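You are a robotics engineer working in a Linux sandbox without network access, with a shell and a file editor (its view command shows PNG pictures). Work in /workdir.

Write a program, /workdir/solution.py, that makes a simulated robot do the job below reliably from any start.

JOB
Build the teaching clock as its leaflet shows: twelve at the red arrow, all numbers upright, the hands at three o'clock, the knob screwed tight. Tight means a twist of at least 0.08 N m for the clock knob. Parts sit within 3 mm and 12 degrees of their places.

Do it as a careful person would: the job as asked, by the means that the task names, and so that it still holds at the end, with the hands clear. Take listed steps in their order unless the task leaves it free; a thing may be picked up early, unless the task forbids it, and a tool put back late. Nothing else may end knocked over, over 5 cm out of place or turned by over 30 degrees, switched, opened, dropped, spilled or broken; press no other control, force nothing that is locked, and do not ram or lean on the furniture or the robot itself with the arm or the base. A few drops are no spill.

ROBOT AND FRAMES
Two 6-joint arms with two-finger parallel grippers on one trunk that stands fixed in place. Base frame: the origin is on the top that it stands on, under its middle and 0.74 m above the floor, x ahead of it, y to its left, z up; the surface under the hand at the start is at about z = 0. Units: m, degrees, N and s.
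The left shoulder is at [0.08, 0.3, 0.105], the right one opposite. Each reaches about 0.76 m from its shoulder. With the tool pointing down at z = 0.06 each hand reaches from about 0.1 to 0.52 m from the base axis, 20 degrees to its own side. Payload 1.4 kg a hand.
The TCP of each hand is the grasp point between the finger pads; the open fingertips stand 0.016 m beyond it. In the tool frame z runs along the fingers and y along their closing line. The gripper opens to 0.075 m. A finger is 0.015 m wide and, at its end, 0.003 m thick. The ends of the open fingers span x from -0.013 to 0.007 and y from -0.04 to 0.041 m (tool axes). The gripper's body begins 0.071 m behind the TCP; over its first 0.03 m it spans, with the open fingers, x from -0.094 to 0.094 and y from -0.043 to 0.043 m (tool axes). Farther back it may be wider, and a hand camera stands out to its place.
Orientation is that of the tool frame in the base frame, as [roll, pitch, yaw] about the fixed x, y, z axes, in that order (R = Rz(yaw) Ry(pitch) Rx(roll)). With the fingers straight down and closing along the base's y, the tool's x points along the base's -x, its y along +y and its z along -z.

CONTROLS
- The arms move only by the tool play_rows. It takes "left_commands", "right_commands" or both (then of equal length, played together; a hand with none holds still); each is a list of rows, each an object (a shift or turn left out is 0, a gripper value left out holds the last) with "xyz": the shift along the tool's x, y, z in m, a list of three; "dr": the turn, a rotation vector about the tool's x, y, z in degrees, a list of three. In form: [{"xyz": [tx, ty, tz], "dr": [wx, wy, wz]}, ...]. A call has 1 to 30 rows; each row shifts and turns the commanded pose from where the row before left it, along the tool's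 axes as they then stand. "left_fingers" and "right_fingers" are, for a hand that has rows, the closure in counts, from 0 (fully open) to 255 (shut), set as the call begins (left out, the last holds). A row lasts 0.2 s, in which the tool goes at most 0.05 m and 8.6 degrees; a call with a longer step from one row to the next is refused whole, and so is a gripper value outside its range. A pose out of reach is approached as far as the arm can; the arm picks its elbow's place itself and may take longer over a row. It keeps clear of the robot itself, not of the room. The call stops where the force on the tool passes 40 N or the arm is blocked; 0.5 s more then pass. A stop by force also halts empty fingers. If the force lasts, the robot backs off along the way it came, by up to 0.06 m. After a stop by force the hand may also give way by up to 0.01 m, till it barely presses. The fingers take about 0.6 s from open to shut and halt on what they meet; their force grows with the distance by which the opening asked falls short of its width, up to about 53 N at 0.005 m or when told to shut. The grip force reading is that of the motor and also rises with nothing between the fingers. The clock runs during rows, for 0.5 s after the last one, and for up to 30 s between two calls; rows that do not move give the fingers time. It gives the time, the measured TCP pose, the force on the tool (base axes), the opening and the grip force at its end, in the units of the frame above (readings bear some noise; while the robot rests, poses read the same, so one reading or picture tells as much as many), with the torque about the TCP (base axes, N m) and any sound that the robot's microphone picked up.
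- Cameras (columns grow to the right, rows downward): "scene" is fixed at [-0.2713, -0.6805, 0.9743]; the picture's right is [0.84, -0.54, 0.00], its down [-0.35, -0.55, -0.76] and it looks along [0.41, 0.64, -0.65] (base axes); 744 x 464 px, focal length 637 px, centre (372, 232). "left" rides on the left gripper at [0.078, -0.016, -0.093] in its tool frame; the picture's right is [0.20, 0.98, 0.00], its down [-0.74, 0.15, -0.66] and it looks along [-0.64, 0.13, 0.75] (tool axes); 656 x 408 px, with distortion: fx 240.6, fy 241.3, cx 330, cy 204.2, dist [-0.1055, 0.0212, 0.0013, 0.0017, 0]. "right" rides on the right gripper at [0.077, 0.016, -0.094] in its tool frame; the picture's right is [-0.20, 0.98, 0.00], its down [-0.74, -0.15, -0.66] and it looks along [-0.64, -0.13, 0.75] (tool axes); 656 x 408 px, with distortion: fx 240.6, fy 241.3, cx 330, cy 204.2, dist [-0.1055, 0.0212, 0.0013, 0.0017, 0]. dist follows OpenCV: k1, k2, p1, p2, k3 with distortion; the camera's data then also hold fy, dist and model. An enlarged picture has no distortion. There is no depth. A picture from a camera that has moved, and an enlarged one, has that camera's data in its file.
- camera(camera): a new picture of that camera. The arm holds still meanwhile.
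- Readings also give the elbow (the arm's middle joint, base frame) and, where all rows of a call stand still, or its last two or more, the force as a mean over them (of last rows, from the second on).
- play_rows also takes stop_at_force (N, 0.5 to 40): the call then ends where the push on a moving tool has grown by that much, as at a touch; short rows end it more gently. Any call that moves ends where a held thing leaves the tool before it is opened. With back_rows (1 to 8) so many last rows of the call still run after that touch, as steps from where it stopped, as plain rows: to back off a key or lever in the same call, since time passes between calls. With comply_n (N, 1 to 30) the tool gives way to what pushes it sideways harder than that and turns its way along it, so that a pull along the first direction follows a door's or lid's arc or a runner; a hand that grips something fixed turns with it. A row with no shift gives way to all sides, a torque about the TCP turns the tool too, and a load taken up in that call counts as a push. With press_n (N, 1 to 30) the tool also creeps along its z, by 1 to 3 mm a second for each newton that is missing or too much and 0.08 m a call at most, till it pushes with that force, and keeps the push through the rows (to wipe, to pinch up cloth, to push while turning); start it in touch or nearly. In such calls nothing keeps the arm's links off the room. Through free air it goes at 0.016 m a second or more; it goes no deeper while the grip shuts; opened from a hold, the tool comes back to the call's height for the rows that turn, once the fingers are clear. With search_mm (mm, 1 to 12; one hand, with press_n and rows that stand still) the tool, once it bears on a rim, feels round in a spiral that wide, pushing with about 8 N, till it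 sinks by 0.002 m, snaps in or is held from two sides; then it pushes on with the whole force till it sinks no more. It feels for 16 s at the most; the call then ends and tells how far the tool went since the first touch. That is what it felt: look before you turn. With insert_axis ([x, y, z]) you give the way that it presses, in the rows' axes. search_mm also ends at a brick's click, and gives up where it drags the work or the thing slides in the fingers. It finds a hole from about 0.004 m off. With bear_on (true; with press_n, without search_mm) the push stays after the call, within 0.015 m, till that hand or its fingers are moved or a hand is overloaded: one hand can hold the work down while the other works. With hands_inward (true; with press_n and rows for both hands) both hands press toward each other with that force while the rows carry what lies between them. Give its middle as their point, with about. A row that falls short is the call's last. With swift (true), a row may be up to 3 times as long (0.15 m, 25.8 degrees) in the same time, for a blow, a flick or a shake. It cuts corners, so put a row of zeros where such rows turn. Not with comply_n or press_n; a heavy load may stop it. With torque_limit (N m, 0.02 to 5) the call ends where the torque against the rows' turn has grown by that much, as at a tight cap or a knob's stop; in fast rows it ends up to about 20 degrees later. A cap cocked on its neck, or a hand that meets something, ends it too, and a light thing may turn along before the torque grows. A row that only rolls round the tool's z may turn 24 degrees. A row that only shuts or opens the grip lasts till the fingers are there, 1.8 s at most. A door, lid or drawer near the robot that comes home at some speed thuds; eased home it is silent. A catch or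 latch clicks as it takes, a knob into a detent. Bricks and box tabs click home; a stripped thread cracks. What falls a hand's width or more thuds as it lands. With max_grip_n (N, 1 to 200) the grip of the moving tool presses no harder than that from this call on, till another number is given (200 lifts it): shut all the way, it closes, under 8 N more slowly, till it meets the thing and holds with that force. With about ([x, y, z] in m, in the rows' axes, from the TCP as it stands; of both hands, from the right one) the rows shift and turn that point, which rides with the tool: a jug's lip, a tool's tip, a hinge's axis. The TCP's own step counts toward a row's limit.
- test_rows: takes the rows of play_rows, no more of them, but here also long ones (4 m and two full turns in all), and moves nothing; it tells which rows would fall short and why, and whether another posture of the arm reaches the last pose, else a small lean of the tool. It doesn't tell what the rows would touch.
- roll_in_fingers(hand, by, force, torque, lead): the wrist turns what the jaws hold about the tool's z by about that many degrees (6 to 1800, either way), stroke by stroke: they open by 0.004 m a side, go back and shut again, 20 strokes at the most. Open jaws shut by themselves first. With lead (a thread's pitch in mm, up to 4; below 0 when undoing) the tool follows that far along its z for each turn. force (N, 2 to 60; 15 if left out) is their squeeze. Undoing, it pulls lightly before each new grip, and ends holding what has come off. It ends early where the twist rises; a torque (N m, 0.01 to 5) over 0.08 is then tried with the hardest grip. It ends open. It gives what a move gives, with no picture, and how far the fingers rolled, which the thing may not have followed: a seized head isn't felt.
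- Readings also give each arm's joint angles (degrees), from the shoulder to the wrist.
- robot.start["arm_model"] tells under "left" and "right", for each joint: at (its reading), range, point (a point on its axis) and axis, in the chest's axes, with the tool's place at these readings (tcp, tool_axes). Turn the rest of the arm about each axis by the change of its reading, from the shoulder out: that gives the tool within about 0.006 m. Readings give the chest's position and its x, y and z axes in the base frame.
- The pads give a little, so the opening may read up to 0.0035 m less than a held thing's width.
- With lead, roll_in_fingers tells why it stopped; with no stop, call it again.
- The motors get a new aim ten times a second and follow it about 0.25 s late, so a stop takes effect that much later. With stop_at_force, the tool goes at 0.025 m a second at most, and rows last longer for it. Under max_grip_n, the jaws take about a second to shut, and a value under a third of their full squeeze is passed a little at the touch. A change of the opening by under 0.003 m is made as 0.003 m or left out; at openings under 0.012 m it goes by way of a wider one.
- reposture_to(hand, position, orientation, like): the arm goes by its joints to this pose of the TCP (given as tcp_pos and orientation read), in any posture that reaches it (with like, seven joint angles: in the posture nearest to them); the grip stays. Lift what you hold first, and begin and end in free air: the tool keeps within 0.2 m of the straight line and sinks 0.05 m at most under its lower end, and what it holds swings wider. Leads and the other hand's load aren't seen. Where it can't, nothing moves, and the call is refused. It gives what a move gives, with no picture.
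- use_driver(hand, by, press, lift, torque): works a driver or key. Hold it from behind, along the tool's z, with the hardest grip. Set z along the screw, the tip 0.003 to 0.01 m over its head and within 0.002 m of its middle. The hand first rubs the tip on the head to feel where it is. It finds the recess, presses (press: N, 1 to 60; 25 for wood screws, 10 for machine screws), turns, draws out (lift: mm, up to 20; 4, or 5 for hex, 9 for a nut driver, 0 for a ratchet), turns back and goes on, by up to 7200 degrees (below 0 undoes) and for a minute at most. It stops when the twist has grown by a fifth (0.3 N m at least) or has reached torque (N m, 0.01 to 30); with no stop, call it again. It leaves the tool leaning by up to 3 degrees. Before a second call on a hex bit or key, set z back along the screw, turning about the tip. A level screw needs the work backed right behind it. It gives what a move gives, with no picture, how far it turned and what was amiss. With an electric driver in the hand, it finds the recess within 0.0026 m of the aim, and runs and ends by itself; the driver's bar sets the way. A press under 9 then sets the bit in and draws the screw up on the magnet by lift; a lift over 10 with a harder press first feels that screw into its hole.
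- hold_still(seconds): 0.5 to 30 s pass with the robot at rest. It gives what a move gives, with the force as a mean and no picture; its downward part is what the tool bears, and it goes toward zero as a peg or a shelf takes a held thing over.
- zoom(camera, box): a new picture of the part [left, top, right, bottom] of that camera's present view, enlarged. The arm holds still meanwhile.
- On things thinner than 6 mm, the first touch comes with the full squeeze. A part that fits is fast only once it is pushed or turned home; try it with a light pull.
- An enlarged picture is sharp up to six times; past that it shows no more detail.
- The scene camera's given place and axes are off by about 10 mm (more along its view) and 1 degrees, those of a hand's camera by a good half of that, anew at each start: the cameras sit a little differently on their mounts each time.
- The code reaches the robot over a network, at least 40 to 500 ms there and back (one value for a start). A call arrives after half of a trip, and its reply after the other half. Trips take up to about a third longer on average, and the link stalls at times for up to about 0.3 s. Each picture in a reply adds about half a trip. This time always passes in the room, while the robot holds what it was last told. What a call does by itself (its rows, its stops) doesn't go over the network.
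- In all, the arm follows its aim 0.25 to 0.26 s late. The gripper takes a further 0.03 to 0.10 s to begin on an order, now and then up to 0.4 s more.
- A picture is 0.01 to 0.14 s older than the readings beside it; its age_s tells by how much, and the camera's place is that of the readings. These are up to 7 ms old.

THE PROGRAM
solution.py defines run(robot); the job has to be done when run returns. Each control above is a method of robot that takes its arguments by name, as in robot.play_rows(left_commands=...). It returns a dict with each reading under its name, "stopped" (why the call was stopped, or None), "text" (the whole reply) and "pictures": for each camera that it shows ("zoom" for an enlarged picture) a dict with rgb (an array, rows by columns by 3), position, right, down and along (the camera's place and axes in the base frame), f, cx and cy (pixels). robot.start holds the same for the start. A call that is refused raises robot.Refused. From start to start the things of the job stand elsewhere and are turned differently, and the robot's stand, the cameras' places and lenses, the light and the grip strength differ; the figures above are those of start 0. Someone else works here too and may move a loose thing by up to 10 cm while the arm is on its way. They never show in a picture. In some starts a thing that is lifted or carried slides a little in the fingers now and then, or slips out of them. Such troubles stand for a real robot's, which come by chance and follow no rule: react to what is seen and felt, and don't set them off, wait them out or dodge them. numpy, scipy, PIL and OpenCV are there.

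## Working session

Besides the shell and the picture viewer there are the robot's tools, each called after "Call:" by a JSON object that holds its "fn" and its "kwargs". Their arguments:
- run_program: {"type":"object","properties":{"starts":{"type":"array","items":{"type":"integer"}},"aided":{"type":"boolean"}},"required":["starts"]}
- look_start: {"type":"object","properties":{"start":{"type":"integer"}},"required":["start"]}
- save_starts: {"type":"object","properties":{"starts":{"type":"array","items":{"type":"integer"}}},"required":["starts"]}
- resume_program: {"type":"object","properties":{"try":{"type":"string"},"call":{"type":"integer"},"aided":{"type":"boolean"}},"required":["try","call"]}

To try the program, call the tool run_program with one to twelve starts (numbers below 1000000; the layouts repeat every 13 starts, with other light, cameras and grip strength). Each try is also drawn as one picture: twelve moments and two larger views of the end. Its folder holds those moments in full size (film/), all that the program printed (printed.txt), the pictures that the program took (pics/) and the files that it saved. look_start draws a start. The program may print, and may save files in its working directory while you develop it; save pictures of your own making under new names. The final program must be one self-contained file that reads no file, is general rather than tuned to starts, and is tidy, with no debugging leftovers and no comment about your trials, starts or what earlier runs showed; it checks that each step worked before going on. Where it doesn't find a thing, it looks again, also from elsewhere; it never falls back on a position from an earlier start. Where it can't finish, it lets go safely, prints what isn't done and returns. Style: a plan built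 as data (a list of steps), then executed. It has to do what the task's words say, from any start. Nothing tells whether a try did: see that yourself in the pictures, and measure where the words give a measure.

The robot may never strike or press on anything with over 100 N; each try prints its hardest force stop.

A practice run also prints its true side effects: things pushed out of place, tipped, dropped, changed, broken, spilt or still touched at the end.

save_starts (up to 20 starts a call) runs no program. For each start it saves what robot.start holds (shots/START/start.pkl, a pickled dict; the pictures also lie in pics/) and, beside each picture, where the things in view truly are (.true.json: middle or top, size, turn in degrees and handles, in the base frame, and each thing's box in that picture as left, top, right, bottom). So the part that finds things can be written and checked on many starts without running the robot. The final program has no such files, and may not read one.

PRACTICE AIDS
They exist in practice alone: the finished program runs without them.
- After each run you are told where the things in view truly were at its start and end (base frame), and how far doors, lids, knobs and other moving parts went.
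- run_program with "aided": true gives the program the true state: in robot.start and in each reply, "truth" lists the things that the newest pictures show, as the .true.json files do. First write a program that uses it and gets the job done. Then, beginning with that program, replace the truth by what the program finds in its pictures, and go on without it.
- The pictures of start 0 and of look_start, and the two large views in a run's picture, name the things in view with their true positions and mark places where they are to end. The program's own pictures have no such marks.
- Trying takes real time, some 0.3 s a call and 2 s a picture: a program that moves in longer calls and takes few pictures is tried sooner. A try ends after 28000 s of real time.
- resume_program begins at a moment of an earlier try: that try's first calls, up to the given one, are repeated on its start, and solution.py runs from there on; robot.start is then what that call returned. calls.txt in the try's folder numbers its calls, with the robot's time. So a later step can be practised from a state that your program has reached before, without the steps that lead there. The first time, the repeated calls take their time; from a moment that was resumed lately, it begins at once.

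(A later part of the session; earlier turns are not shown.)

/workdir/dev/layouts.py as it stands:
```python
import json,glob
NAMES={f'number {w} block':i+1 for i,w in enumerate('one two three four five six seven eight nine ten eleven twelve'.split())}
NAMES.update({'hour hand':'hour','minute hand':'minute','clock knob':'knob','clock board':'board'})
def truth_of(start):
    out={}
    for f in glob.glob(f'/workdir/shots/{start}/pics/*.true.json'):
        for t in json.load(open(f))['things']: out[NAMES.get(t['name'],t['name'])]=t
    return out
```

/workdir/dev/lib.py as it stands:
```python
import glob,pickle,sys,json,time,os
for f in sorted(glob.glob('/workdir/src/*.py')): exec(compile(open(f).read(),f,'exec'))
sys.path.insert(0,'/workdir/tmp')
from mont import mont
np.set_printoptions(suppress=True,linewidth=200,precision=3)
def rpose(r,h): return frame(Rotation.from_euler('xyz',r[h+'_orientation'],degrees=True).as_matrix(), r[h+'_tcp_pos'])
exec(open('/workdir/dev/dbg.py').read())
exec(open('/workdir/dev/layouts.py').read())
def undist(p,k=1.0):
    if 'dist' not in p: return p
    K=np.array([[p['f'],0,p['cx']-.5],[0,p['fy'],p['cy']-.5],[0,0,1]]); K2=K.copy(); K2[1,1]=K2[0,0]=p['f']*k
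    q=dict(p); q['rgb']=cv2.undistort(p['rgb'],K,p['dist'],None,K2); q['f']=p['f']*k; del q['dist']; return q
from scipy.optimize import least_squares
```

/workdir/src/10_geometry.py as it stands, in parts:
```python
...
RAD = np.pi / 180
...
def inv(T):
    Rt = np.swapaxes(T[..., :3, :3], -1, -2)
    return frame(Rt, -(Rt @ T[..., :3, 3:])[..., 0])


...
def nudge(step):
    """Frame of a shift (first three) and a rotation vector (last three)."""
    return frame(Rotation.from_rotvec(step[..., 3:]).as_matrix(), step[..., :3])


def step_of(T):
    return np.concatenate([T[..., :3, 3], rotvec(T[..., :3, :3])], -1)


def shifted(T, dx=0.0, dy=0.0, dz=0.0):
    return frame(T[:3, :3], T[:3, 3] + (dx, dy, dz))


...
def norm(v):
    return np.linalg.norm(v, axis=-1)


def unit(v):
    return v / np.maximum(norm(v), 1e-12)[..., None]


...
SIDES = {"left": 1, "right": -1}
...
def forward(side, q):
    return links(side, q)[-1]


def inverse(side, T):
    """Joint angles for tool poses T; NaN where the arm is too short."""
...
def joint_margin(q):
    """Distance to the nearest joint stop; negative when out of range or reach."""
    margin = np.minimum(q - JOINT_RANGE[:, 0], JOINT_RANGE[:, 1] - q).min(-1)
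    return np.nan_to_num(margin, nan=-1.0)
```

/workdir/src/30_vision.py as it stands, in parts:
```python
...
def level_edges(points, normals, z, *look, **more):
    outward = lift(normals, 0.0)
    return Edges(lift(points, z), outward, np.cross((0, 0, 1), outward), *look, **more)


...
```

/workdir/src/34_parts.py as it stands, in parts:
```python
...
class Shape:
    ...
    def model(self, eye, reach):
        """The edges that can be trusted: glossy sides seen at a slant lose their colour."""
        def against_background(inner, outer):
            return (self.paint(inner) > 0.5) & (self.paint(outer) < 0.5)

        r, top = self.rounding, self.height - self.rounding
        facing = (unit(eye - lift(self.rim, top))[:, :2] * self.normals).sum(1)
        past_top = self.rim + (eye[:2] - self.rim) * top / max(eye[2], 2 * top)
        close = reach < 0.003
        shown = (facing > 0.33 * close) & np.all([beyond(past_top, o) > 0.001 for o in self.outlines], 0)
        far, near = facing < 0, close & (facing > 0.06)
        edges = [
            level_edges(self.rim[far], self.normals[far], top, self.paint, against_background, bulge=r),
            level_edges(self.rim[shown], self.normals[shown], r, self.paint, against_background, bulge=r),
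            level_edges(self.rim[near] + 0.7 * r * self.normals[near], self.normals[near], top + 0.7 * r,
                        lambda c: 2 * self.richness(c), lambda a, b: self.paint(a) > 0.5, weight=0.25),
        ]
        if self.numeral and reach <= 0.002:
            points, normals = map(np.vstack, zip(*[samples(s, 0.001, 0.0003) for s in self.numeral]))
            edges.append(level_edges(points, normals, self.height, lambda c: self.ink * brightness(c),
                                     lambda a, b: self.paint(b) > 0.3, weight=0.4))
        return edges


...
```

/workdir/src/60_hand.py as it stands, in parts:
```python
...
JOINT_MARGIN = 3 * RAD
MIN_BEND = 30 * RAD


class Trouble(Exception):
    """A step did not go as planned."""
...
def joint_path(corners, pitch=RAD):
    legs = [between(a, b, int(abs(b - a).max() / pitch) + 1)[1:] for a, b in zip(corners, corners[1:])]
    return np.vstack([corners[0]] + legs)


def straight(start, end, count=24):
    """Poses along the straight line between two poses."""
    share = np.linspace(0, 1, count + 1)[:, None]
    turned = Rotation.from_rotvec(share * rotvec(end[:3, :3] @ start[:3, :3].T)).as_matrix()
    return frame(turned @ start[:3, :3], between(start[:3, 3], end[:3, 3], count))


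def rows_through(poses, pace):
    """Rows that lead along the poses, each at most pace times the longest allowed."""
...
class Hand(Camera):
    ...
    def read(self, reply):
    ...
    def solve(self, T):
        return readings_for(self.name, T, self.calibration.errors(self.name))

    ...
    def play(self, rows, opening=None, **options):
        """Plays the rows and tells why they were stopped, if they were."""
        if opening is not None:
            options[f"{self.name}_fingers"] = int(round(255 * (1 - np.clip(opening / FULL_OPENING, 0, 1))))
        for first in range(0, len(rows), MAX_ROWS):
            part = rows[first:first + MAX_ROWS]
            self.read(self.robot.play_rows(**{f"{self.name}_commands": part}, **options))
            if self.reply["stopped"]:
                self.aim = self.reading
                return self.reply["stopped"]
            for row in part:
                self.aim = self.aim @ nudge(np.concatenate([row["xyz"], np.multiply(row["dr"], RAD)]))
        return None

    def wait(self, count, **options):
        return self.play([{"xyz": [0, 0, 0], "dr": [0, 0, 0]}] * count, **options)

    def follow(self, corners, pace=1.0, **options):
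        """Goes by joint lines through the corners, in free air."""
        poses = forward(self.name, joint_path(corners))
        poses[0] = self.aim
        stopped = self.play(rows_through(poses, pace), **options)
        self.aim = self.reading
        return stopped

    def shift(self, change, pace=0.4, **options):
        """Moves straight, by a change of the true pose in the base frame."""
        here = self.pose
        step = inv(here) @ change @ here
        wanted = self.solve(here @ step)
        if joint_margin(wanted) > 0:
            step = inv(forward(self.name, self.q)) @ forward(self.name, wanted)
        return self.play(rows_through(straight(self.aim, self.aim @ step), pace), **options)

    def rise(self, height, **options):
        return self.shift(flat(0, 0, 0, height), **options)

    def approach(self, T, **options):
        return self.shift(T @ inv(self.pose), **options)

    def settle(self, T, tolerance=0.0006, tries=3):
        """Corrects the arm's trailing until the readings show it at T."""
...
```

```bash
cd /workdir; grep -v "joints allow" runs/008_start3/trace.txt | head -90; ls runs/008_start3/pics | grep png
```

```text
[1] follow left 2 q [-60. -12. 105.  75.  90.  -0.] miss [-2.7 -1.5  0.8]
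[2] follow right 2 q [-61. -12. 105.  75.  90.  -1.] miss [-1.6 -3.  -0.7]
[3] see_board scene sup 0.68 139 surprise 0.89 board [362.9 154.9 -71.4]
[4] follow left 2 q [ 58.  11.  89.  82. 128. -60.] miss [4.8 1.6 0.3]
[5] learn_fingers left True [-0.9 10.3  3.4 -0.   0.1  0.1]
[6] see_board left sup 0.96 482 surprise 3.13 board [345.  148.6 -71.7]
[7] follow left 3 q [ -0.  -7. 121.  59.  54.  90.] miss [-1.2 -0.2 -0.4]
[8] see_board left sup 0.94 450 surprise 2.91 board [339.1 150.8 -71.5]
[9] follow left 3 q [ 14. -27. 137.  19.  90.  96.] miss [-1.3  0.9  0.3]
[10] see_board left sup 0.95 425 surprise 2.08 board [337.4 150.4 -71.5]
[12] follow left 3 q [  67.  -24.  141.   12.  129. -106.] miss [ 0.1  0.5 -0.8]
[13] see_board left sup 0.97 455 surprise 1.74 board [336.8 150.3 -71.5]
[14] follow left 3 q [21. 20. 80. 79. 85. 46.] miss [ 0.9  0.  -0.1]
[15] see_board left sup 0.98 526 surprise 1.12 board [337.2 149.8 -71.6]
[16] follow left 2 q [-60. -12. 105.  75.  90.   1.] miss [ 1.4 -1.5  0. ]
[17] follow right 2 q [41. 34. 49. 55. 64. 85.] miss [-0.9  3.3  1.9]
[18] learn_fingers right True [-5.9 -1.   2.  -0.   0.1 -0.1]
[19] see_board right sup 0.94 500 surprise 2.53 board [338.4 152.7 -71.6]
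[20] follow right 2 q [ 64.  35.  60.  48. 100. -86.] miss [ 0.1 -0.4 -1.6]
[21] see_board right sup 0.97 452 surprise 4.98 board [338.3 151.3 -71.4]
[22] follow right 2 q [ 60.  25.  69.  42. 108. 106.] miss [-1.6  0.5 -1.5]
[23] see_board right sup 0.98 534 surprise 6.41 board [339.3 154.  -71.2]
[25] follow right 3 q [  80.   16.   92.   70.  126. -104.] miss [0.2 0.2 3.1]
[26] see_board right sup 0.96 561 surprise 2.14 board [338.7 153.1 -71.3]
[28] follow right 4 q [ 34.  14. 111.   5.  56. 107.] miss [-0.3  3.6 -0.3]
[29] see_board right sup 0.95 529 surprise 4.49 board [338.7 153.9 -71.3]
[30] follow right 2 q [-59. -11. 105.  75.  90.   1.] miss [ 4.7 -0.9 -1.3]
[30] PART block 1 3.01 left 0.03 [ -4.9   6.1  28.6  66.1 139.  -16.5]
[31] follow left 2 q [ 63.  55.  40.  61. 110.  41.] miss [-6.3  2.4 -4.6]
[32] see_part block 1 True [ 345.6 -169.2    1.3    0.3    1.    32.7] [0.35, -0.167, 0.013] 32.0
[33] approach left miss [ 0.3 -1.6  1.1] [-0.2  0.  -0. ] F [-5.5  9.9 -2.5]
[34] approach left miss [ 0.3  0.5 -0.7] [ 0.2  0.3 -0.1] F [ 2.3 -5.8  0.6]
[35] see_part block 1 True [ 345.2 -169.     2.7    0.3    1.6   32.4] [0.35, -0.167, 0.013] 32.0
[36] approach left miss [-0.7 -0.6  0.5] [-0.   0.1  0. ] F [ 3.2 -7.9  1.5]
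[37] approach left miss [ 0.2 -0.3  0.4] [ 0.1 -0.3  0.2] F [ 4.3 -9.4  1.4]
[40] see_load None
[41] follow left 3 q [  18.   35.   70.   79.   61. -105.] miss [ 0.4 -0.5 -0.8]
[42] see_load sup 0.8 held [  8.3   0.9  28.6 -12.5  27.7 -50.3] open 26.2
[42] see_board left sup 0.9 243 surprise 3.41 board [261.1 178.1 -71.8]
[42] sight_seat [48.1 68.6 36.4 -0.2  0.2  1.1] F [ 6.6 -2.6  0.2]
[43] approach left miss [-1.7 -0.2  0.3] [0.1 0.6 0.1] F [ 5.2 -2.3 -0.7]
[44] approach left miss [ 0.8 -0.4  0.4] [-0.1 -0.3  0. ] F [ 3.5 -0.8 -1.1]
[45] approach left miss [ 1.2 -0.3  0.3] [-0.1 -0.3 -0.4] F [-2.5 -0.1 -0.8]
[46] approach left miss [ 0.1  0.2 -0.1] [-0.  -0.2  0.1] F [ 2.6 -0.9 -1.1]
[47] see_load sup 0.81 held [  8.3   0.9  28.5 -12.8  27.3 -51.4] open 26.2
[47] see_board left sup 0.92 317 surprise 1.98 board [260.9 178.7 -71.8]
[47] sight_seat [ 1.5  1.1 13.2 -0.  -0.6  1.1] F [ 2.6 -0.9 -1.1]
[48] approach left miss [-0.6 -0.4  1.3] [-0.2  0.1  0.5] F [-0.9 -0.3  1.1]
[49] approach left miss [-1.1  0.1 -1.4] [ 0.2  0.1 -0.1] F [-6.   0.9 -2. ]
[50] approach left miss [-0.1  0.2  0.7] [ 0.2  0.1 -0.2] F [-2.3  1.1 -1.4]
[51] see_load sup 0.85 held [  8.    1.   28.9 -12.6  26.9 -51.1] open 26.2
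[51] see_board left sup 0.92 329 surprise 1.62 board [260.7 178.6 -71.8]
[51] sight_seat [-0.   0.9 13.8 -0.3 -0.1 -0.4] F [-2.3  1.1 -1.4]
[52] approach left miss [-1.4  0.4  0.2] [-0.2 -0.4  0.1] F [ 3.2 -0.5  0.9]
[53] approach left miss [ 0.5 -0.2 -0.6] [-0.  -0.1 -0. ] F [-3.   1.1 -1.1]
[54] approach left miss [ 0.9 -0.7 -0.2] [ 0.1  0.  -0. ] F [-3.3  2.  -0.6]
[55] see_load sup 0.81 held [  8.3   0.9  28.5 -12.9  26.9 -51.6] open 26.2
[55] see_board left sup 0.91 328 surprise 2.89 board [260.5 178.4 -71.9]
[55] sight_seat [ 0.   2.1 13.1  0.   0.   0.7] F [-3.3  2.  -0.6]
[56] approach left miss [-2.5  1.2  0.2] [-0.  -0.   0.3] F [ 2.1  1.  -3. ]
[57] approach left miss [ 0.8 -0.4  0. ] [-0.1 -0.1 -0.1] F [-2.8  0.4 -1.1]
[58] approach left miss [ 0.7 -0.   0.2] [-0.1 -0.1 -0.1] F [ 1.4 -1.4  0.6]
[59] see_load sup 0.87 held [  8.4   0.8  28.5 -12.9  27.  -51.6] open 26.2
[59] see_board left sup 0.91 330 surprise 0.59 board [260.5 178.4 -71.9]
[59] sight_seat [ 0.6  0.9 13.1 -0.1  0.  -0.3] F [ 1.4 -1.4  0.6]
[60] approach left miss [ 0.5 -0.5 -0.1] [ 0.  -0.  -0.3] F [0.8 0.9 0.8]
[61] approach left miss [-1.   0.5 -0.1] [0.2 0.2 0.2] F [ 5.  -1.4  0.3]
[62] approach left miss [-0.6  0.6  0.2] [0.1 0.1 0.2] F [ 2.9  0.  -0.1]
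[63] see_load sup 0.82 held [  8.4   0.9  28.5 -12.4  26.9 -50.5] open 26.2
[63] see_board left sup 0.92 339 surprise 0.29 board [260.5 178.5 -71.9]
[63] sight_seat [-0.6 -0.6 12.9 -0.5  0.2 -1. ] F [ 2.9  0.  -0.1]
[64] approach left miss [-0.5 -0.5  0.1] [ 0.2 -0.2 -0.2] F [ 5.4 -0.1 -0.7]
[65] approach left miss [0.5 0.5 0.2] [ 0.1 -0.2  0. ] F [-5.   1.3 -1.1]
[66] approach left miss [ 0.5 -0.7  0.9] [-0.1 -0.  -0.1] F [ 1.2 -0.9 -0.1]
[67] approach left miss [-0.1 -0.1  0.4] [-0.2  0.  -0.1] F [0.7 0.  5.8]
[68] see_load None
[68] Traceback (most recent call last):
  File "solution.py", line 1821, in run
    w.pick(h,s,g); r=w.insert(h); say('SEATED',s.name,step_of(inv(s.seat)@r)*MM,REC.truth[s]);
                     ~~~~~~~~^^^
  File "solution.py", line 1743, in insert
    now = self.sight_seat(hand)
  File "solution.py", line 1789, in g
    r=f(*a,**k)
  File "solution.py", line 1705, in sight_seat
    raise Trouble(f"{shape.name} is not in the fingers")
<run_path>.Trouble: block 1 is not in the fingers

000_left.png
000_right.png
000_scene.png
003_zoom.png
006_zoom.png
007_zoom.png
010_zoom.png
012_zoom.png
016_zoom.png
019_zoom.png
023_zoom.png
024_zoom.png
027_zoom.png
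030_zoom.png
034_zoom.png
038_zoom.png
043_zoom.png
046_zoom.png
052_zoom.png
055_zoom.png
061_zoom.png
065_zoom.png
070_zoom.png
074_zoom.png
078_zoom.png
084_zoom.png
```

View /workdir/runs/008_start3/film.png

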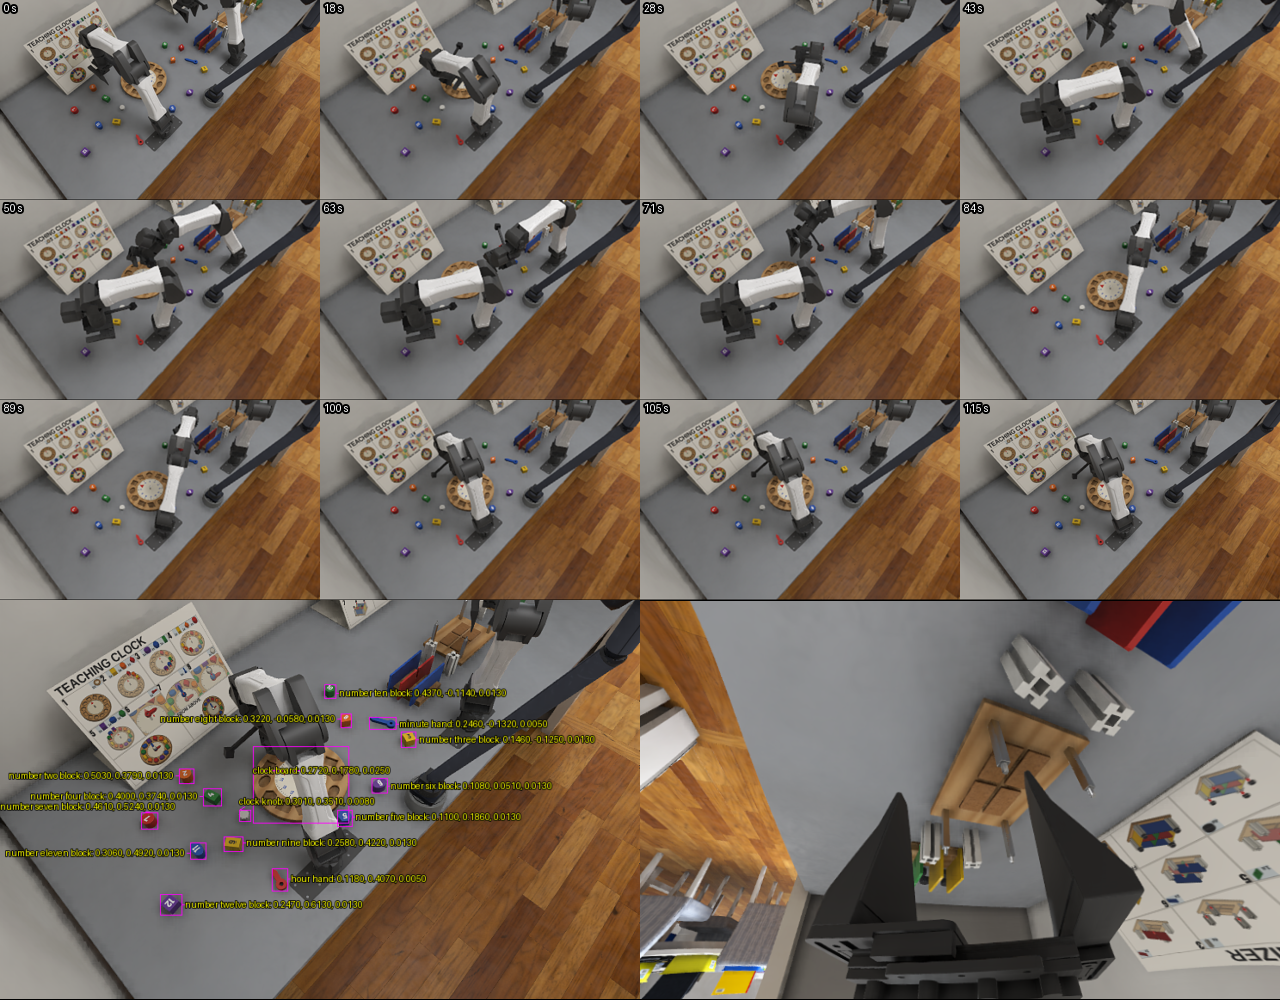

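```bash
cd /workdir; cat tmp/mont.py; cat dev/dbg.py; cat runs/008_start3/calls.txt | tail -30; python - <<'E'
import cv2,numpy as np
ims=[cv2.imread(f'/workdir/runs/008_start3/pics/{n:03d}_zoom.png') for n in (38,43,46,52,78,84)]
print([i.shape for i in ims])
ims=[cv2.resize(i,(656,408)) for i in ims]
cv2.imwrite('/workdir/tmp/a.png',np.vstack([np.hstack(ims[:2]),np.hstack(ims[2:4]),np.hstack(ims[4:])]))
E
```

```text
import cv2,sys,numpy as np
def mont(ims,cols,out,scale=1.0):
    ims=[cv2.imread(x) if isinstance(x,str) else x for x in ims]
    H=max(i.shape[0] for i in ims);W=max(i.shape[1] for i in ims)
    ims=[cv2.copyMakeBorder(i,0,H-i.shape[0],0,W-i.shape[1],0) for i in ims]
    while len(ims)%cols: ims.append(ims[0]*0)
    M=np.vstack([np.hstack(ims[k:k+cols]) for k in range(0,len(ims),cols)])
    if scale!=1: M=cv2.resize(M,None,fx=scale,fy=scale,interpolation=cv2.INTER_AREA)
    cv2.imwrite(out,M)
if __name__=='__main__': mont(sys.argv[3:],int(sys.argv[1]),'/workdir/tmp/a.png',float(sys.argv[2]))
def draw_model(view,T,model,reach=0.001,im=None,zoom=1):
    if im is None:
        im=np.clip(view.rgb[...,::-1],0,255).astype(np.uint8).copy(); im[view.hidden>0]=im[view.hidden>0]//2+np.uint8([60,0,60])
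        if zoom!=1: im=cv2.resize(im,None,fx=zoom,fy=zoom,interpolation=cv2.INTER_CUBIC)
    for e in model(inv(T)[:3,3],reach):
        if not len(e.points): continue
        f=find_edges(view,T,e,reach)
        if not f: continue
        uv=view.pixels(apply(T,f['points'])); miss=f['at']-(uv*f['across']).sum(1)
        for p,g,m,a,s in zip(uv,f['good'],miss,f['across'],f['scale']):
            p=(p+a*e.bulge*s+0.5)*zoom-0.5
            cv2.circle(im,(int(round(p[0]*16)),int(round(p[1]*16))),16,(0,255,0) if g and abs(m)<3*max(0.4,0.0001*s) else ((0,255,255) if g else (0,0,255)),-1,cv2.LINE_AA,4)
    return im
39 90.3 s play_rows
40 90.4 s zoom
41 94.8 s play_rows
42 94.8 s zoom
43 97.5 s play_rows
44 98.3 s play_rows
45 99.2 s play_rows
46 100.0 s play_rows
47 100.1 s zoom
48 101.0 s play_rows
49 101.8 s play_rows
50 102.6 s play_rows
51 102.7 s zoom
52 103.7 s play_rows
53 104.5 s play_rows
54 105.3 s play_rows
55 105.4 s zoom
56 106.3 s play_rows
57 107.2 s play_rows
58 108.1 s play_rows
59 108.2 s zoom
60 109.1 s play_rows
61 109.9 s play_rows
62 110.7 s play_rows
63 110.9 s zoom
64 111.8 s play_rows
65 112.6 s play_rows
66 113.4 s play_rows
67 115.0 s play_rows
68 115.1 s zoom
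[(412, 656, 3), (412, 656, 3), (412, 656, 3), (412, 656, 3), (412, 656, 3), (412, 656, 3)]
```

View /workdir/tmp/a.png

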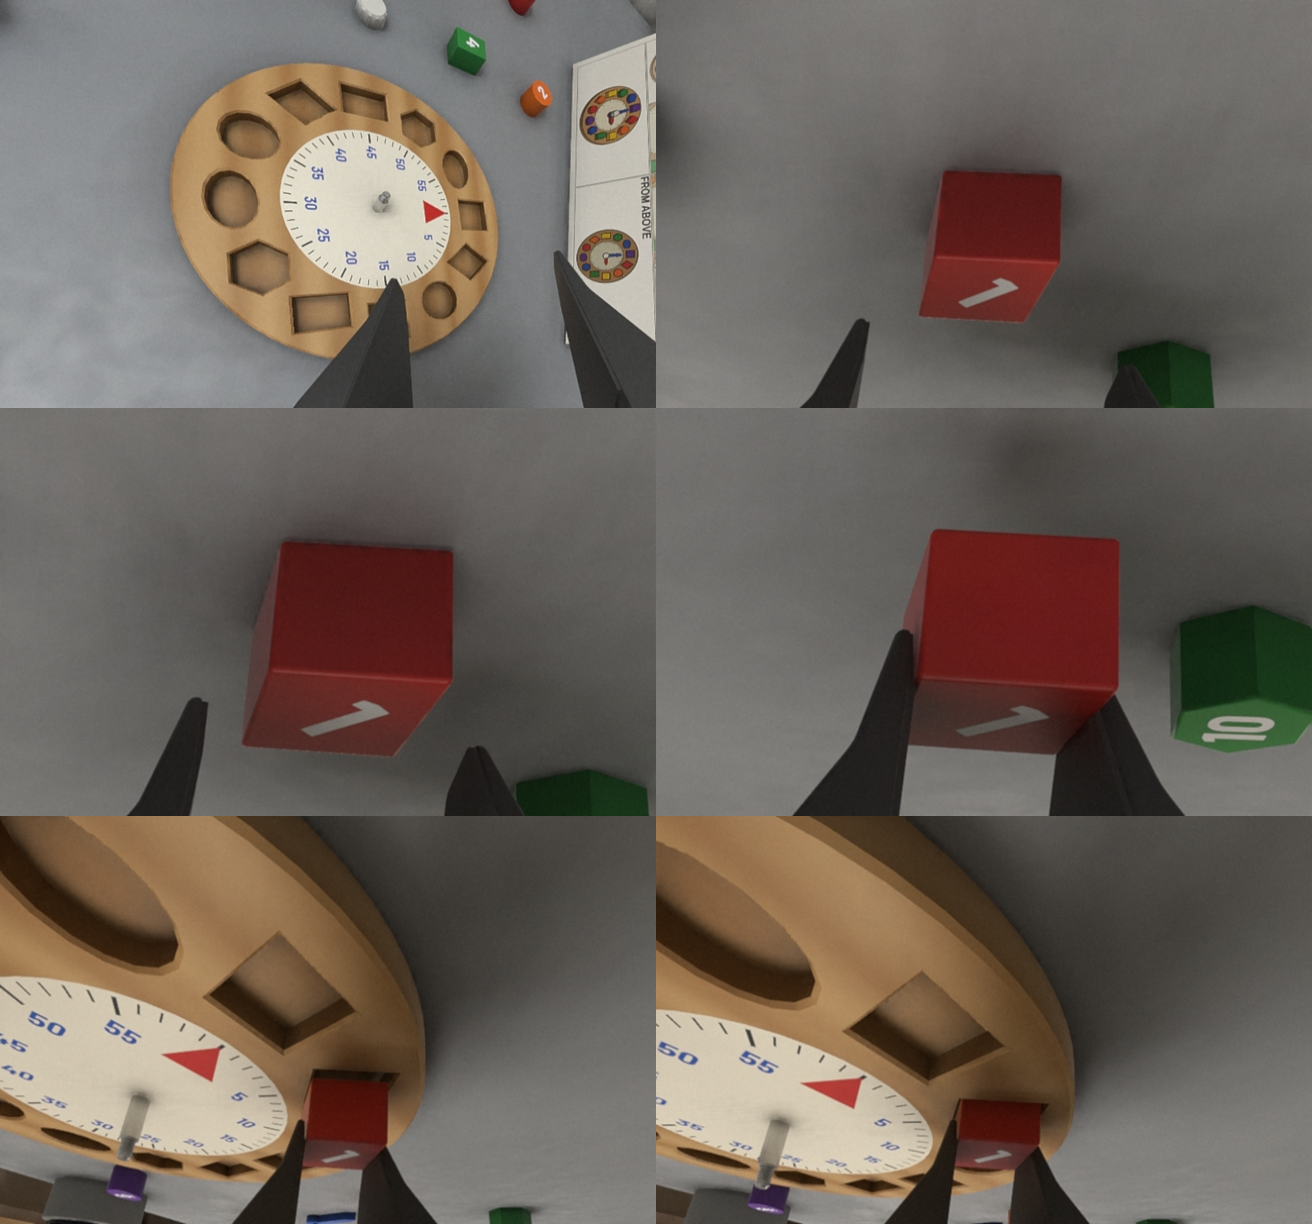

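```bash
cd /workdir; cat > tmp/t2.py <<'E'
exec(open('/workdir/dev/lib.py').read())
np.set_printoptions(precision=2)
start,log=pickle.load(open(sys.argv[1]+'/log.pkl','rb'))
aim={h:rpose(start,h) for h in SIDES}; last=dict(aim)
for i,(name,k,r) in enumerate(log):
    if name!='play_rows': continue
    for h in SIDES:
        if h+'_commands' not in k: continue
        a0=aim[h]
        for row in k[h+'_commands']: aim[h]=aim[h]@nudge(np.r_[row['xyz'],np.array(row['dr'])*RAD])
        T=rpose(r,h)
        print(i+1,h[0],len(k[h+'_commands']),'cmd step',(aim[h][:3,3]-a0[:3,3])*1000,'read-aim',(T[:3,3]-aim[h][:3,3])*1000,'dq',(inverse(h,T)-inverse(h,aim[h]))/RAD,'cmd dq',(inverse(h,aim[h])-inverse(h,a0))/RAD)
E
python tmp/t2.py runs/008_start3
```

```text
1 l 9 cmd step [-230.18  192.59   50.53] read-aim [-2.72 -1.49  0.77] dq [-0.26 -0.35  0.09  0.46  0.13 -0.35] cmd dq [-60.23 -36.63  28.43  -3.3    0.2   -0.33]
2 r 9 cmd step [-228.88 -192.59   35.43] read-aim [-1.62 -3.01 -0.73] dq [-0.66  0.45 -0.19 -0.16 -0.01 -0.54] cmd dq [-60.26 -36.9   32.21  -7.11   0.1   -0.46]
4 l 24 cmd step [ 157.28 -371.05   35.55] read-aim [ 1.9  -0.04  0.82] dq [-0.36 -0.15 -0.18 -0.4  -0.23 -0.55] cmd dq [118.45  23.13 -16.3    7.28  38.45 -59.72]
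7 l 30 cmd step [ -7.51  48.82 -61.05] read-aim [ 0.81 -0.75  0.07] dq [ 0.24  0.22 -0.3   0.03  0.19  0.13] cmd dq [-58.72 -18.3   32.48 -23.68 -74.31 150.07]
9 l 8 cmd step [60.79  5.39 22.6 ] read-aim [-0.48 -0.05  0.37] dq [ 0.08 -0.05 -0.17  0.37  0.1   0.11] cmd dq [ 14.35 -19.28  15.81 -39.86  35.54   5.7 ]
11 l 30 cmd step [-63.54 -75.84  12.42] read-aim [-0.14  0.8  -1.45] dq [-0.14 -0.27  0.55 -0.48 -0.24 -0.19] cmd dq [  47.81    2.03    2.73   -4.78   35.29 -182.35]
12 l 3 cmd step [-12.74 -22.19   8.48] read-aim [-0.2   0.38 -0.23] dq [-0.02 -0.06 -0.08  0.36 -0.1   0.06] cmd dq [  5.11   0.26   1.73  -2.02   3.77 -19.56]
14 l 26 cmd step [ 52.66  63.22 -51.05] read-aim [ 0.64  0.46 -0.28] dq [ 0.03  0.01 -0.01 -0.12  0.26 -0.15] cmd dq [-46.41  43.86 -61.21  67.08 -43.86 152.27]
16 l 12 cmd step [-188.5   350.74   32.85] read-aim [ 3.04 -0.58  0.07] dq [ 0.65  0.43 -0.35  0.15  0.09  0.88] cmd dq [-80.75 -31.78  24.86  -3.77   5.2  -46.43]
17 r 21 cmd step [221.61 629.11  92.04] read-aim [-1.03 -0.22  1.03] dq [ 0.12 -0.25  0.08  0.09  0.28 -0.09] cmd dq [101.16  46.17 -56.1  -20.09 -25.89  85.18]
20 r 26 cmd step [-23.96  32.54 -78.14] read-aim [-0.56 -0.76 -0.73] dq [-0.07 -0.19  0.32 -0.06 -0.32  0.4 ] cmd dq [  23.18    0.71   10.42   -6.87   36.28 -171.31]
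22 r 27 cmd step [-16.32   8.06  40.67] read-aim [-1.84 -0.32 -2.  ] dq [ 0.12 -0.27  0.74 -0.35 -0.07 -0.2 ] cmd dq [ -4.6   -9.67   9.19  -6.02   7.22 192.35]
24 r 30 cmd step [ -90.61 -151.16  -38.57] read-aim [-0.83 -0.06 -0.54] dq [ 0.05 -0.26  0.34 -0.29 -0.25 -0.03] cmd dq [  18.58   -8.41   16.06   30.99   16.78 -190.24]
25 r 4 cmd step [ -9.41   5.62 -29.04] read-aim [-0.92 -0.98  1.61] dq [ 0.08 -0.26 -0.11  0.4  -0.15  0.27] cmd dq [  2.03  -0.42   7.9   -3.36   1.76 -20.02]
27 r 30 cmd step [67.95 40.95 13.35] read-aim [-1.17 -1.53  1.16] dq [-0.   -0.38  0.07  0.4   0.09 -0.28] cmd dq [-37.07  -6.46   6.9  -40.67 -56.65 167.55]
28 r 8 cmd step [58.8  -5.93 -9.23] read-aim [-1.17  2.29  1.19] dq [ 0.44 -0.13 -0.11  0.01  0.49  0.33] cmd dq [ -9.51   4.27  11.82 -24.06 -14.46  43.29]
30 r 19 cmd step [-205.75 -561.91    7.42] read-aim [2.48 1.9  0.17] dq [ 0.51 -0.09  0.03  0.04 -0.24  0.52] cmd dq [ -93.57  -25.4    -6.48   69.66   35.04 -106.72]
31 l 23 cmd step [ 172.08 -670.29  -95.48] read-aim [-0.64  1.91 -1.85] dq [-0.01 -0.97  2.23 -1.17  0.07 -0.05] cmd dq [122.91  67.57 -67.76 -12.88  19.71  41.13]
33 l 1 cmd step [ 2.3  -4.62 -7.71] read-aim [-0.84  0.13 -1.04] dq [ 0.03 -0.57  1.33 -0.84 -0.16 -0.12] cmd dq [ 0.01  1.92 -1.83  0.    0.23  1.11]
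34 l 1 cmd step [-0.28  1.49 -5.11] read-aim [-0.56  0.64 -1.83] dq [-0.08 -0.18  0.67 -0.34 -0.39 -0.25] cmd dq [-0.01 -0.99  3.03 -1.93  0.11 -0.01]
36 l 2 cmd step [ -0.48  -0.78 -14.54] read-aim [-1.58  0.32 -1.6 ] dq [ 0.02 -0.13  0.51 -0.17 -0.38 -0.03] cmd dq [ 0.11 -1.13  5.52 -4.69  0.06 -0.13]
37 l 1 cmd step [ 0.75  0.55 -0.5 ] read-aim [-1.43  0.08 -1.2 ] dq [ 0.14 -0.05  0.31 -0.07  0.05  0.12] cmd dq [-0.06 -0.15  0.41 -0.34  0.08 -0.15]
38 l 4 cmd step [0. 0. 0.] read-aim [-1.33 -0.32  0.3 ] dq [ 0.13 -0.17  0.24 -0.07  0.01  0.13] cmd dq [0. 0. 0. 0. 0. 0.]
39 l 3 cmd step [-0.02  0.74 34.85] read-aim [-1.21 -0.87  0.95] dq [ 0.12  0.01 -0.22  0.14 -0.07  0.1 ] cmd dq [ -0.04   2.66 -13.05  10.39  -0.01  -0.03]
41 l 18 cmd step [102.7  315.1    0.76] read-aim [-0.21  1.33 -1.81] dq [-0.14 -0.4   1.03 -0.84  0.07  0.03] cmd dq [ -45.03  -22.78   37.9    13.91  -49.08 -147.37]
43 l 9 cmd step [-79.61  24.46 -20.45] read-aim [-1.5   0.67 -1.86] dq [-0.07  0.12  0.31 -0.03 -0.08  0.15] cmd dq [  0.19 -18.33  31.44 -12.85   0.12  -1.08]
44 l 1 cmd step [ 1.8   0.19 -3.16] read-aim [-0.7   0.28 -1.4 ] dq [-0.04  0.03  0.3  -0.24 -0.07  0.21] cmd dq [-0.1   0.05  0.66 -1.18  0.06 -0.21]
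45 l 1 cmd step [-0.82  0.41 -0.47] read-aim [ 0.52 -0.03 -1.03] dq [-0.04  0.15  0.05 -0.17 -0.03 -0.23] cmd dq [-0.03  0.09  0.01  0.21 -0.01 -0.06]
46 l 1 cmd step [-1.23  0.3  -0.37] read-aim [ 0.65  0.17 -1.06] dq [-0.06 -0.02  0.27 -0.44  0.01 -0.16] cmd dq [ 0.01 -0.12  0.25 -0.07 -0.04  0.44]
48 l 1 cmd step [-1.35  0.75 -0.31] read-aim [ 0.6  -0.18  0.25] dq [-0.19 -0.04  0.05 -0.2  -0.38  0.18] cmd dq [ 0.21  0.27 -0.35  0.86  0.58 -0.9 ]
49 l 1 cmd step [ 0.6   0.35 -1.29] read-aim [-0.5  -0.13 -1.16] dq [-0.04 -0.01  0.32 -0.32 -0.19  0.23] cmd dq [ 0.05  0.25 -0.07  0.    0.3  -0.51]
50 l 1 cmd step [ 1.09 -0.06  1.41] read-aim [-0.59  0.03 -0.47] dq [ 0.04  0.14 -0.07  0.17  0.02  0.09] cmd dq [-0.15 -0.03 -0.26  0.12 -0.19 -0.05]
52 l 1 cmd step [-1.   -0.5  -0.62] read-aim [-1.5   0.33 -0.26] dq [-0.03 -0.45  0.66 -0.39 -0.12  0.09] cmd dq [ 0.27 -0.47  0.7  -0.78  0.21  0.78]
53 l 1 cmd step [ 1.37 -0.41 -0.28] read-aim [-0.97  0.14 -0.78] dq [-0.02 -0.43  0.75 -0.64 -0.09  0.09] cmd dq [ 0.03  0.75 -0.93  0.67  0.08 -0.04]
54 l 1 cmd step [-0.53  0.19  0.53] read-aim [-0.04 -0.55 -1.01] dq [ 0.09 -0.17  0.46 -0.62 -0.03  0.2 ] cmd dq [-0.02 -0.02 -0.09  0.25 -0.03 -0.  ]
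56 l 1 cmd step [-2.01 -0.72 -0.08] read-aim [-1.73  0.77 -0.92] dq [-0.08 -0.54  0.94 -0.65 -0.12  0.24] cmd dq [ 0.24 -0.18  0.26  0.15  0.06 -0.47]
57 l 1 cmd step [ 2.44 -1.19 -0.25] read-aim [-0.98  0.36 -0.87] dq [-0.09 -0.43  0.8  -0.67 -0.17  0.15] cmd dq [ 0.08  0.66 -0.82  0.28  0.05 -0.22]
58 l 1 cmd step [-0.75  0.43 -0.04] read-aim [-0.33  0.33 -0.64] dq [-0.15 -0.37  0.66 -0.63 -0.22 -0.02] cmd dq [ 0.   -0.11  0.15  0.02  0.06  0.1 ]
60 l 1 cmd step [-1.05  0.33 -0.06] read-aim [ 0.72  0.   -0.68] dq [-0.14  0.09  0.07 -0.18 -0.18 -0.36] cmd dq [ 0.01 -0.37  0.5  -0.34 -0.02  0.31]
61 l 1 cmd step [-0.53  0.55  0.13] read-aim [-0.26  0.45 -0.81] dq [-0.1   0.05  0.14 -0.06 -0.08 -0.12] cmd dq [-0.08 -0.23  0.28 -0.16 -0.06  0.23]
62 l 1 cmd step [ 0.97 -0.45  0.13] read-aim [-0.83  1.11 -0.64] dq [-0.14 -0.08  0.26 -0.02 -0.02  0.02] cmd dq [-0.04  0.04 -0.07 -0.12 -0.1  -0.24]
64 l 1 cmd step [ 0.48 -0.39  0.38] read-aim [-0.81  0.6  -0.73] dq [ 0.03 -0.08  0.25 -0.09  0.15  0.11] cmd dq [ 0.08 -0.66  0.73 -1.16 -0.    1.26]
65 l 1 cmd step [ 0.47  0.61 -0.16] read-aim [-0.28  1.09 -0.46] dq [-0.02 -0.14  0.25 -0.16  0.27  0.13] cmd dq [-0.23  0.2  -0.18  0.19 -0.21 -0.12]
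66 l 1 cmd step [-0.53 -0.49 -0.26] read-aim [0.25 0.38 0.49] dq [ 0.03 -0.06 -0.07  0.07  0.21  0.03] cmd dq [ 0.05  0.06  0.    0.07 -0.12 -0.02]
67 l 5 cmd step [ -0.62   0.59 -14.99] read-aim [0.17 0.39 0.88] dq [-0.05 -0.09 -0.1   0.2   0.06 -0.24] cmd dq [-0.03  0.77  2.51 -3.28  0.06  0.13]
```

```bash
cd /workdir; python - <<'E'
import re
p='src/60_hand.py'; s=open(p).read()
s=s.replace('''                self.aim = self.aim @ nudge(np.concatenate([row["xyz"], np.multiply(row["dr"], RAD)]))
        return None
''','''                self.aim = self.aim @ nudge(np.concatenate([row["xyz"], np.multiply(row["dr"], RAD)]))
        self.aim = self.aim @ nudge(TRAIL_GAIN * step_of(inv(self.aim) @ self.reading))
        return None
''')
s=s.replace('''MIN_BEND = 30 * RAD
''','''MIN_BEND = 30 * RAD
TRAIL_GAIN = 0.4  # the share of the arm's trailing that the next move makes up for
''')
a=s.index('    def follow(self'); 
s=s[:a]+'''    def follow(self, corners, pace=1.0, **options):
        """Goes by joint lines through the corners, in free air."""
        poses = forward(self.name, joint_path(corners))
        poses[0] = self.aim
        return self.play(rows_through(poses, pace), **options)

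    def approach(self, T, pace=0.4, **options):
        """Moves straight to the true pose T."""
        wanted = self.solve(T)
        goal = forward(self.name, wanted) if joint_margin(wanted) > 0 else self.reading @ inv(self.pose) @ T
        return self.play(rows_through(straight(self.aim, goal), pace), **options)

    def rise(self, height, **options):
        return self.approach(shifted(self.pose, dz=height), **options)

    def reach(self, T, tolerance=0.001, tries=3, **options):
        """Approaches T until the readings show the tool there."""
        for _ in range(tries):
            if self.approach(T, **options):
                raise Trouble(f"the {self.name} arm was stopped: {self.reply['stopped']}")
            miss = step_of(inv(self.pose) @ T)
            if norm(miss[:3]) < tolerance and norm(miss[3:]) < 15 * tolerance:
                return
'''
open(p,'w').write(s)

p='src/34_parts.py'; s=open(p).read()
s=s.replace('''        far, near = facing < 0, close & (facing > 0.06)
        edges = [
            level_edges(self.rim[far], self.normals[far], top, self.paint, against_background, bulge=r),
''','''        far, near = facing < 0, close & (facing > 0.06)
        glare = np.clip((0.6 - unit(eye - (0, 0, top))[2]) / 0.2, 0, 0.75)
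        edges = [
            level_edges(self.rim[far], self.normals[far], top, self.paint, against_background, 1 - glare, bulge=r),
''')
open(p,'w').write(s)
E
cat > tmp/t3.py <<'E'
exec(open('/workdir/dev/lib.py').read())
start,log=pickle.load(open('runs/008_start3/log.pkl','rb'))
print([ (i+1,k) for i,(n,k,r) in enumerate(log) if n=='zoom'][-3:])
print(log[-2][2]['text'])
print(log[-1][2]['truth'])
E
python tmp/t3.py
```

```text
[(59, {'camera': 'left', 'box': [148, 0, 533, 240]}), (63, {'camera': 'left', 'box': [148, 0, 534, 240]}), (68, {'camera': 'left', 'box': [150, 0, 536, 240]})]
clock: 115.0
left_tcp_pos: [0.3648, 0.157, 0.0389]
left_orientation: [176.1, 28.0, 55.5]
left_ft_force: [0.7, 0.0, 5.8]
left_wrist_torque: [0.13, -0.03, 0.06]
left_grip_width: 0.0262
left_grasp_force: 58.4
left_joint angles: [18.2, 17.5, 0.0, 104.0, 62.7, 62.1, -106.3]
left_elbow: [0.1549, 0.2689, 0.357]
right_tcp_pos: [0.1747, -0.4912, 0.1652]
right_orientation: [179.7, 12.0, 120.1]
right_ft_force: [0.4, -1.0, -0.2]
right_wrist_torque: [-0.01, 0.0, -0.01]
right_grip_width: 0.075
right_grasp_force: 0.1
right_joint angles: [-59.2, -11.3, 0.0, 104.7, 74.7, 89.9, 0.7]
right_elbow: [0.0441, -0.273, 0.3642]
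left joints allow a turn about the tool's z of: [10.0, -230.0]
chest position: [-0.0, -0.0001, 0.1051]
chest axes: [[1.0, 0.0, 0.0001], [0.0, 1.0, 0.0], [-0.0001, 0.0, 1.0]]
[{'name': 'clock board', 'centre': [0.272, 0.178, 0.025], 'size': [0.25, 0.25, 0.049], 'yaw': -72.0, 'tilt': 0, 'foot_top_z': [0.0, 0.049]}, {'name': 'number one block', 'centre': [0.364, 0.159, 0.022], 'size': [0.035, 0.043, 0.025], 'yaw': -72.0, 'tilt': 1, 'foot_top_z': [0.009, 0.035]}, {'name': 'number two block', 'centre': [0.503, 0.379, 0.013], 'size': [0.033, 0.033, 0.025], 'yaw': 62.0, 'tilt': 0, 'foot_top_z': [0.0, 0.025]}, {'name': 'number three block', 'centre': [0.146, -0.125, 0.013], 'size': [0.029, 0.029, 0.025], 'yaw': -118.0, 'tilt': 0, 'foot_top_z': [0.0, 0.025]}, {'name': 'number four block', 'centre': [0.4, 0.374, 0.013], 'size': [0.024, 0.036, 0.025], 'yaw': -76.0, 'tilt': 0, 'foot_top_z': [0.0, 0.025]}, {'name': 'number five block', 'centre': [0.11, 0.186, 0.013], 'size': [0.036, 0.031, 0.025], 'yaw': 49.0, 'tilt': 0, 'foot_top_z': [0.0, 0.025]}, {'name': 'number six block', 'centre': [0.108, 0.051, 0.013], 'size': [0.039, 0.027, 0.025], 'yaw': 69.0, 'tilt': 0, 'foot_top_z': [0.0, 0.025]}, {'name': 'number seven block', 'centre': [0.461, 0.524, 0.013], 'size': [0.033, 0.033, 0.025], 'yaw': 18.0, 'tilt': 0, 'foot_top_z': [0.0, 0.025]}, {'name': 'number eight block', 'centre': [0.322, -0.058, 0.013], 'size': [0.035, 0.043, 0.025], 'yaw': -173.0, 'tilt': 0, 'foot_top_z': [0.0, 0.025]}, {'name': 'number nine block', 'centre': [0.258, 0.422, 0.013], 'size': [0.024, 0.036, 0.025], 'yaw': -54.0, 'tilt': 0, 'foot_top_z': [0.0, 0.025]}, {'name': 'number ten block', 'centre': [0.437, -0.114, 0.013], 'size': [0.036, 0.031, 0.025], 'yaw': 178.0, 'tilt': 0, 'foot_top_z': [0.0, 0.025]}, {'name':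 'number eleven block', 'centre': [0.306, 0.492, 0.013], 'size': [0.039, 0.027, 0.025], 'yaw': -4.0, 'tilt': 0, 'foot_top_z': [0.0, 0.025]}, {'name': 'number twelve block', 'centre': [0.247, 0.613, 0.013], 'size': [0.029, 0.029, 0.025], 'yaw': 98.0, 'tilt': 0, 'foot_top_z': [0.0, 0.025]}, {'name': 'hour hand', 'centre': [0.118, 0.407, 0.005], 'size': [0.026, 0.057, 0.01], 'yaw': -105.0, 'tilt': 0, 'foot_top_z': [0.0, 0.01]}, {'name': 'minute hand', 'centre': [0.246, -0.132, 0.005], 'size': [0.026, 0.078, 0.01], 'yaw': -68.0, 'tilt': 0, 'foot_top_z': [0.0, 0.01]}, {'name': 'clock knob', 'centre': [0.301, 0.351, 0.008], 'size': [0.027, 0.027, 0.015], 'yaw': -59.0, 'tilt': 0, 'foot_top_z': [0.0, 0.015]}]
```

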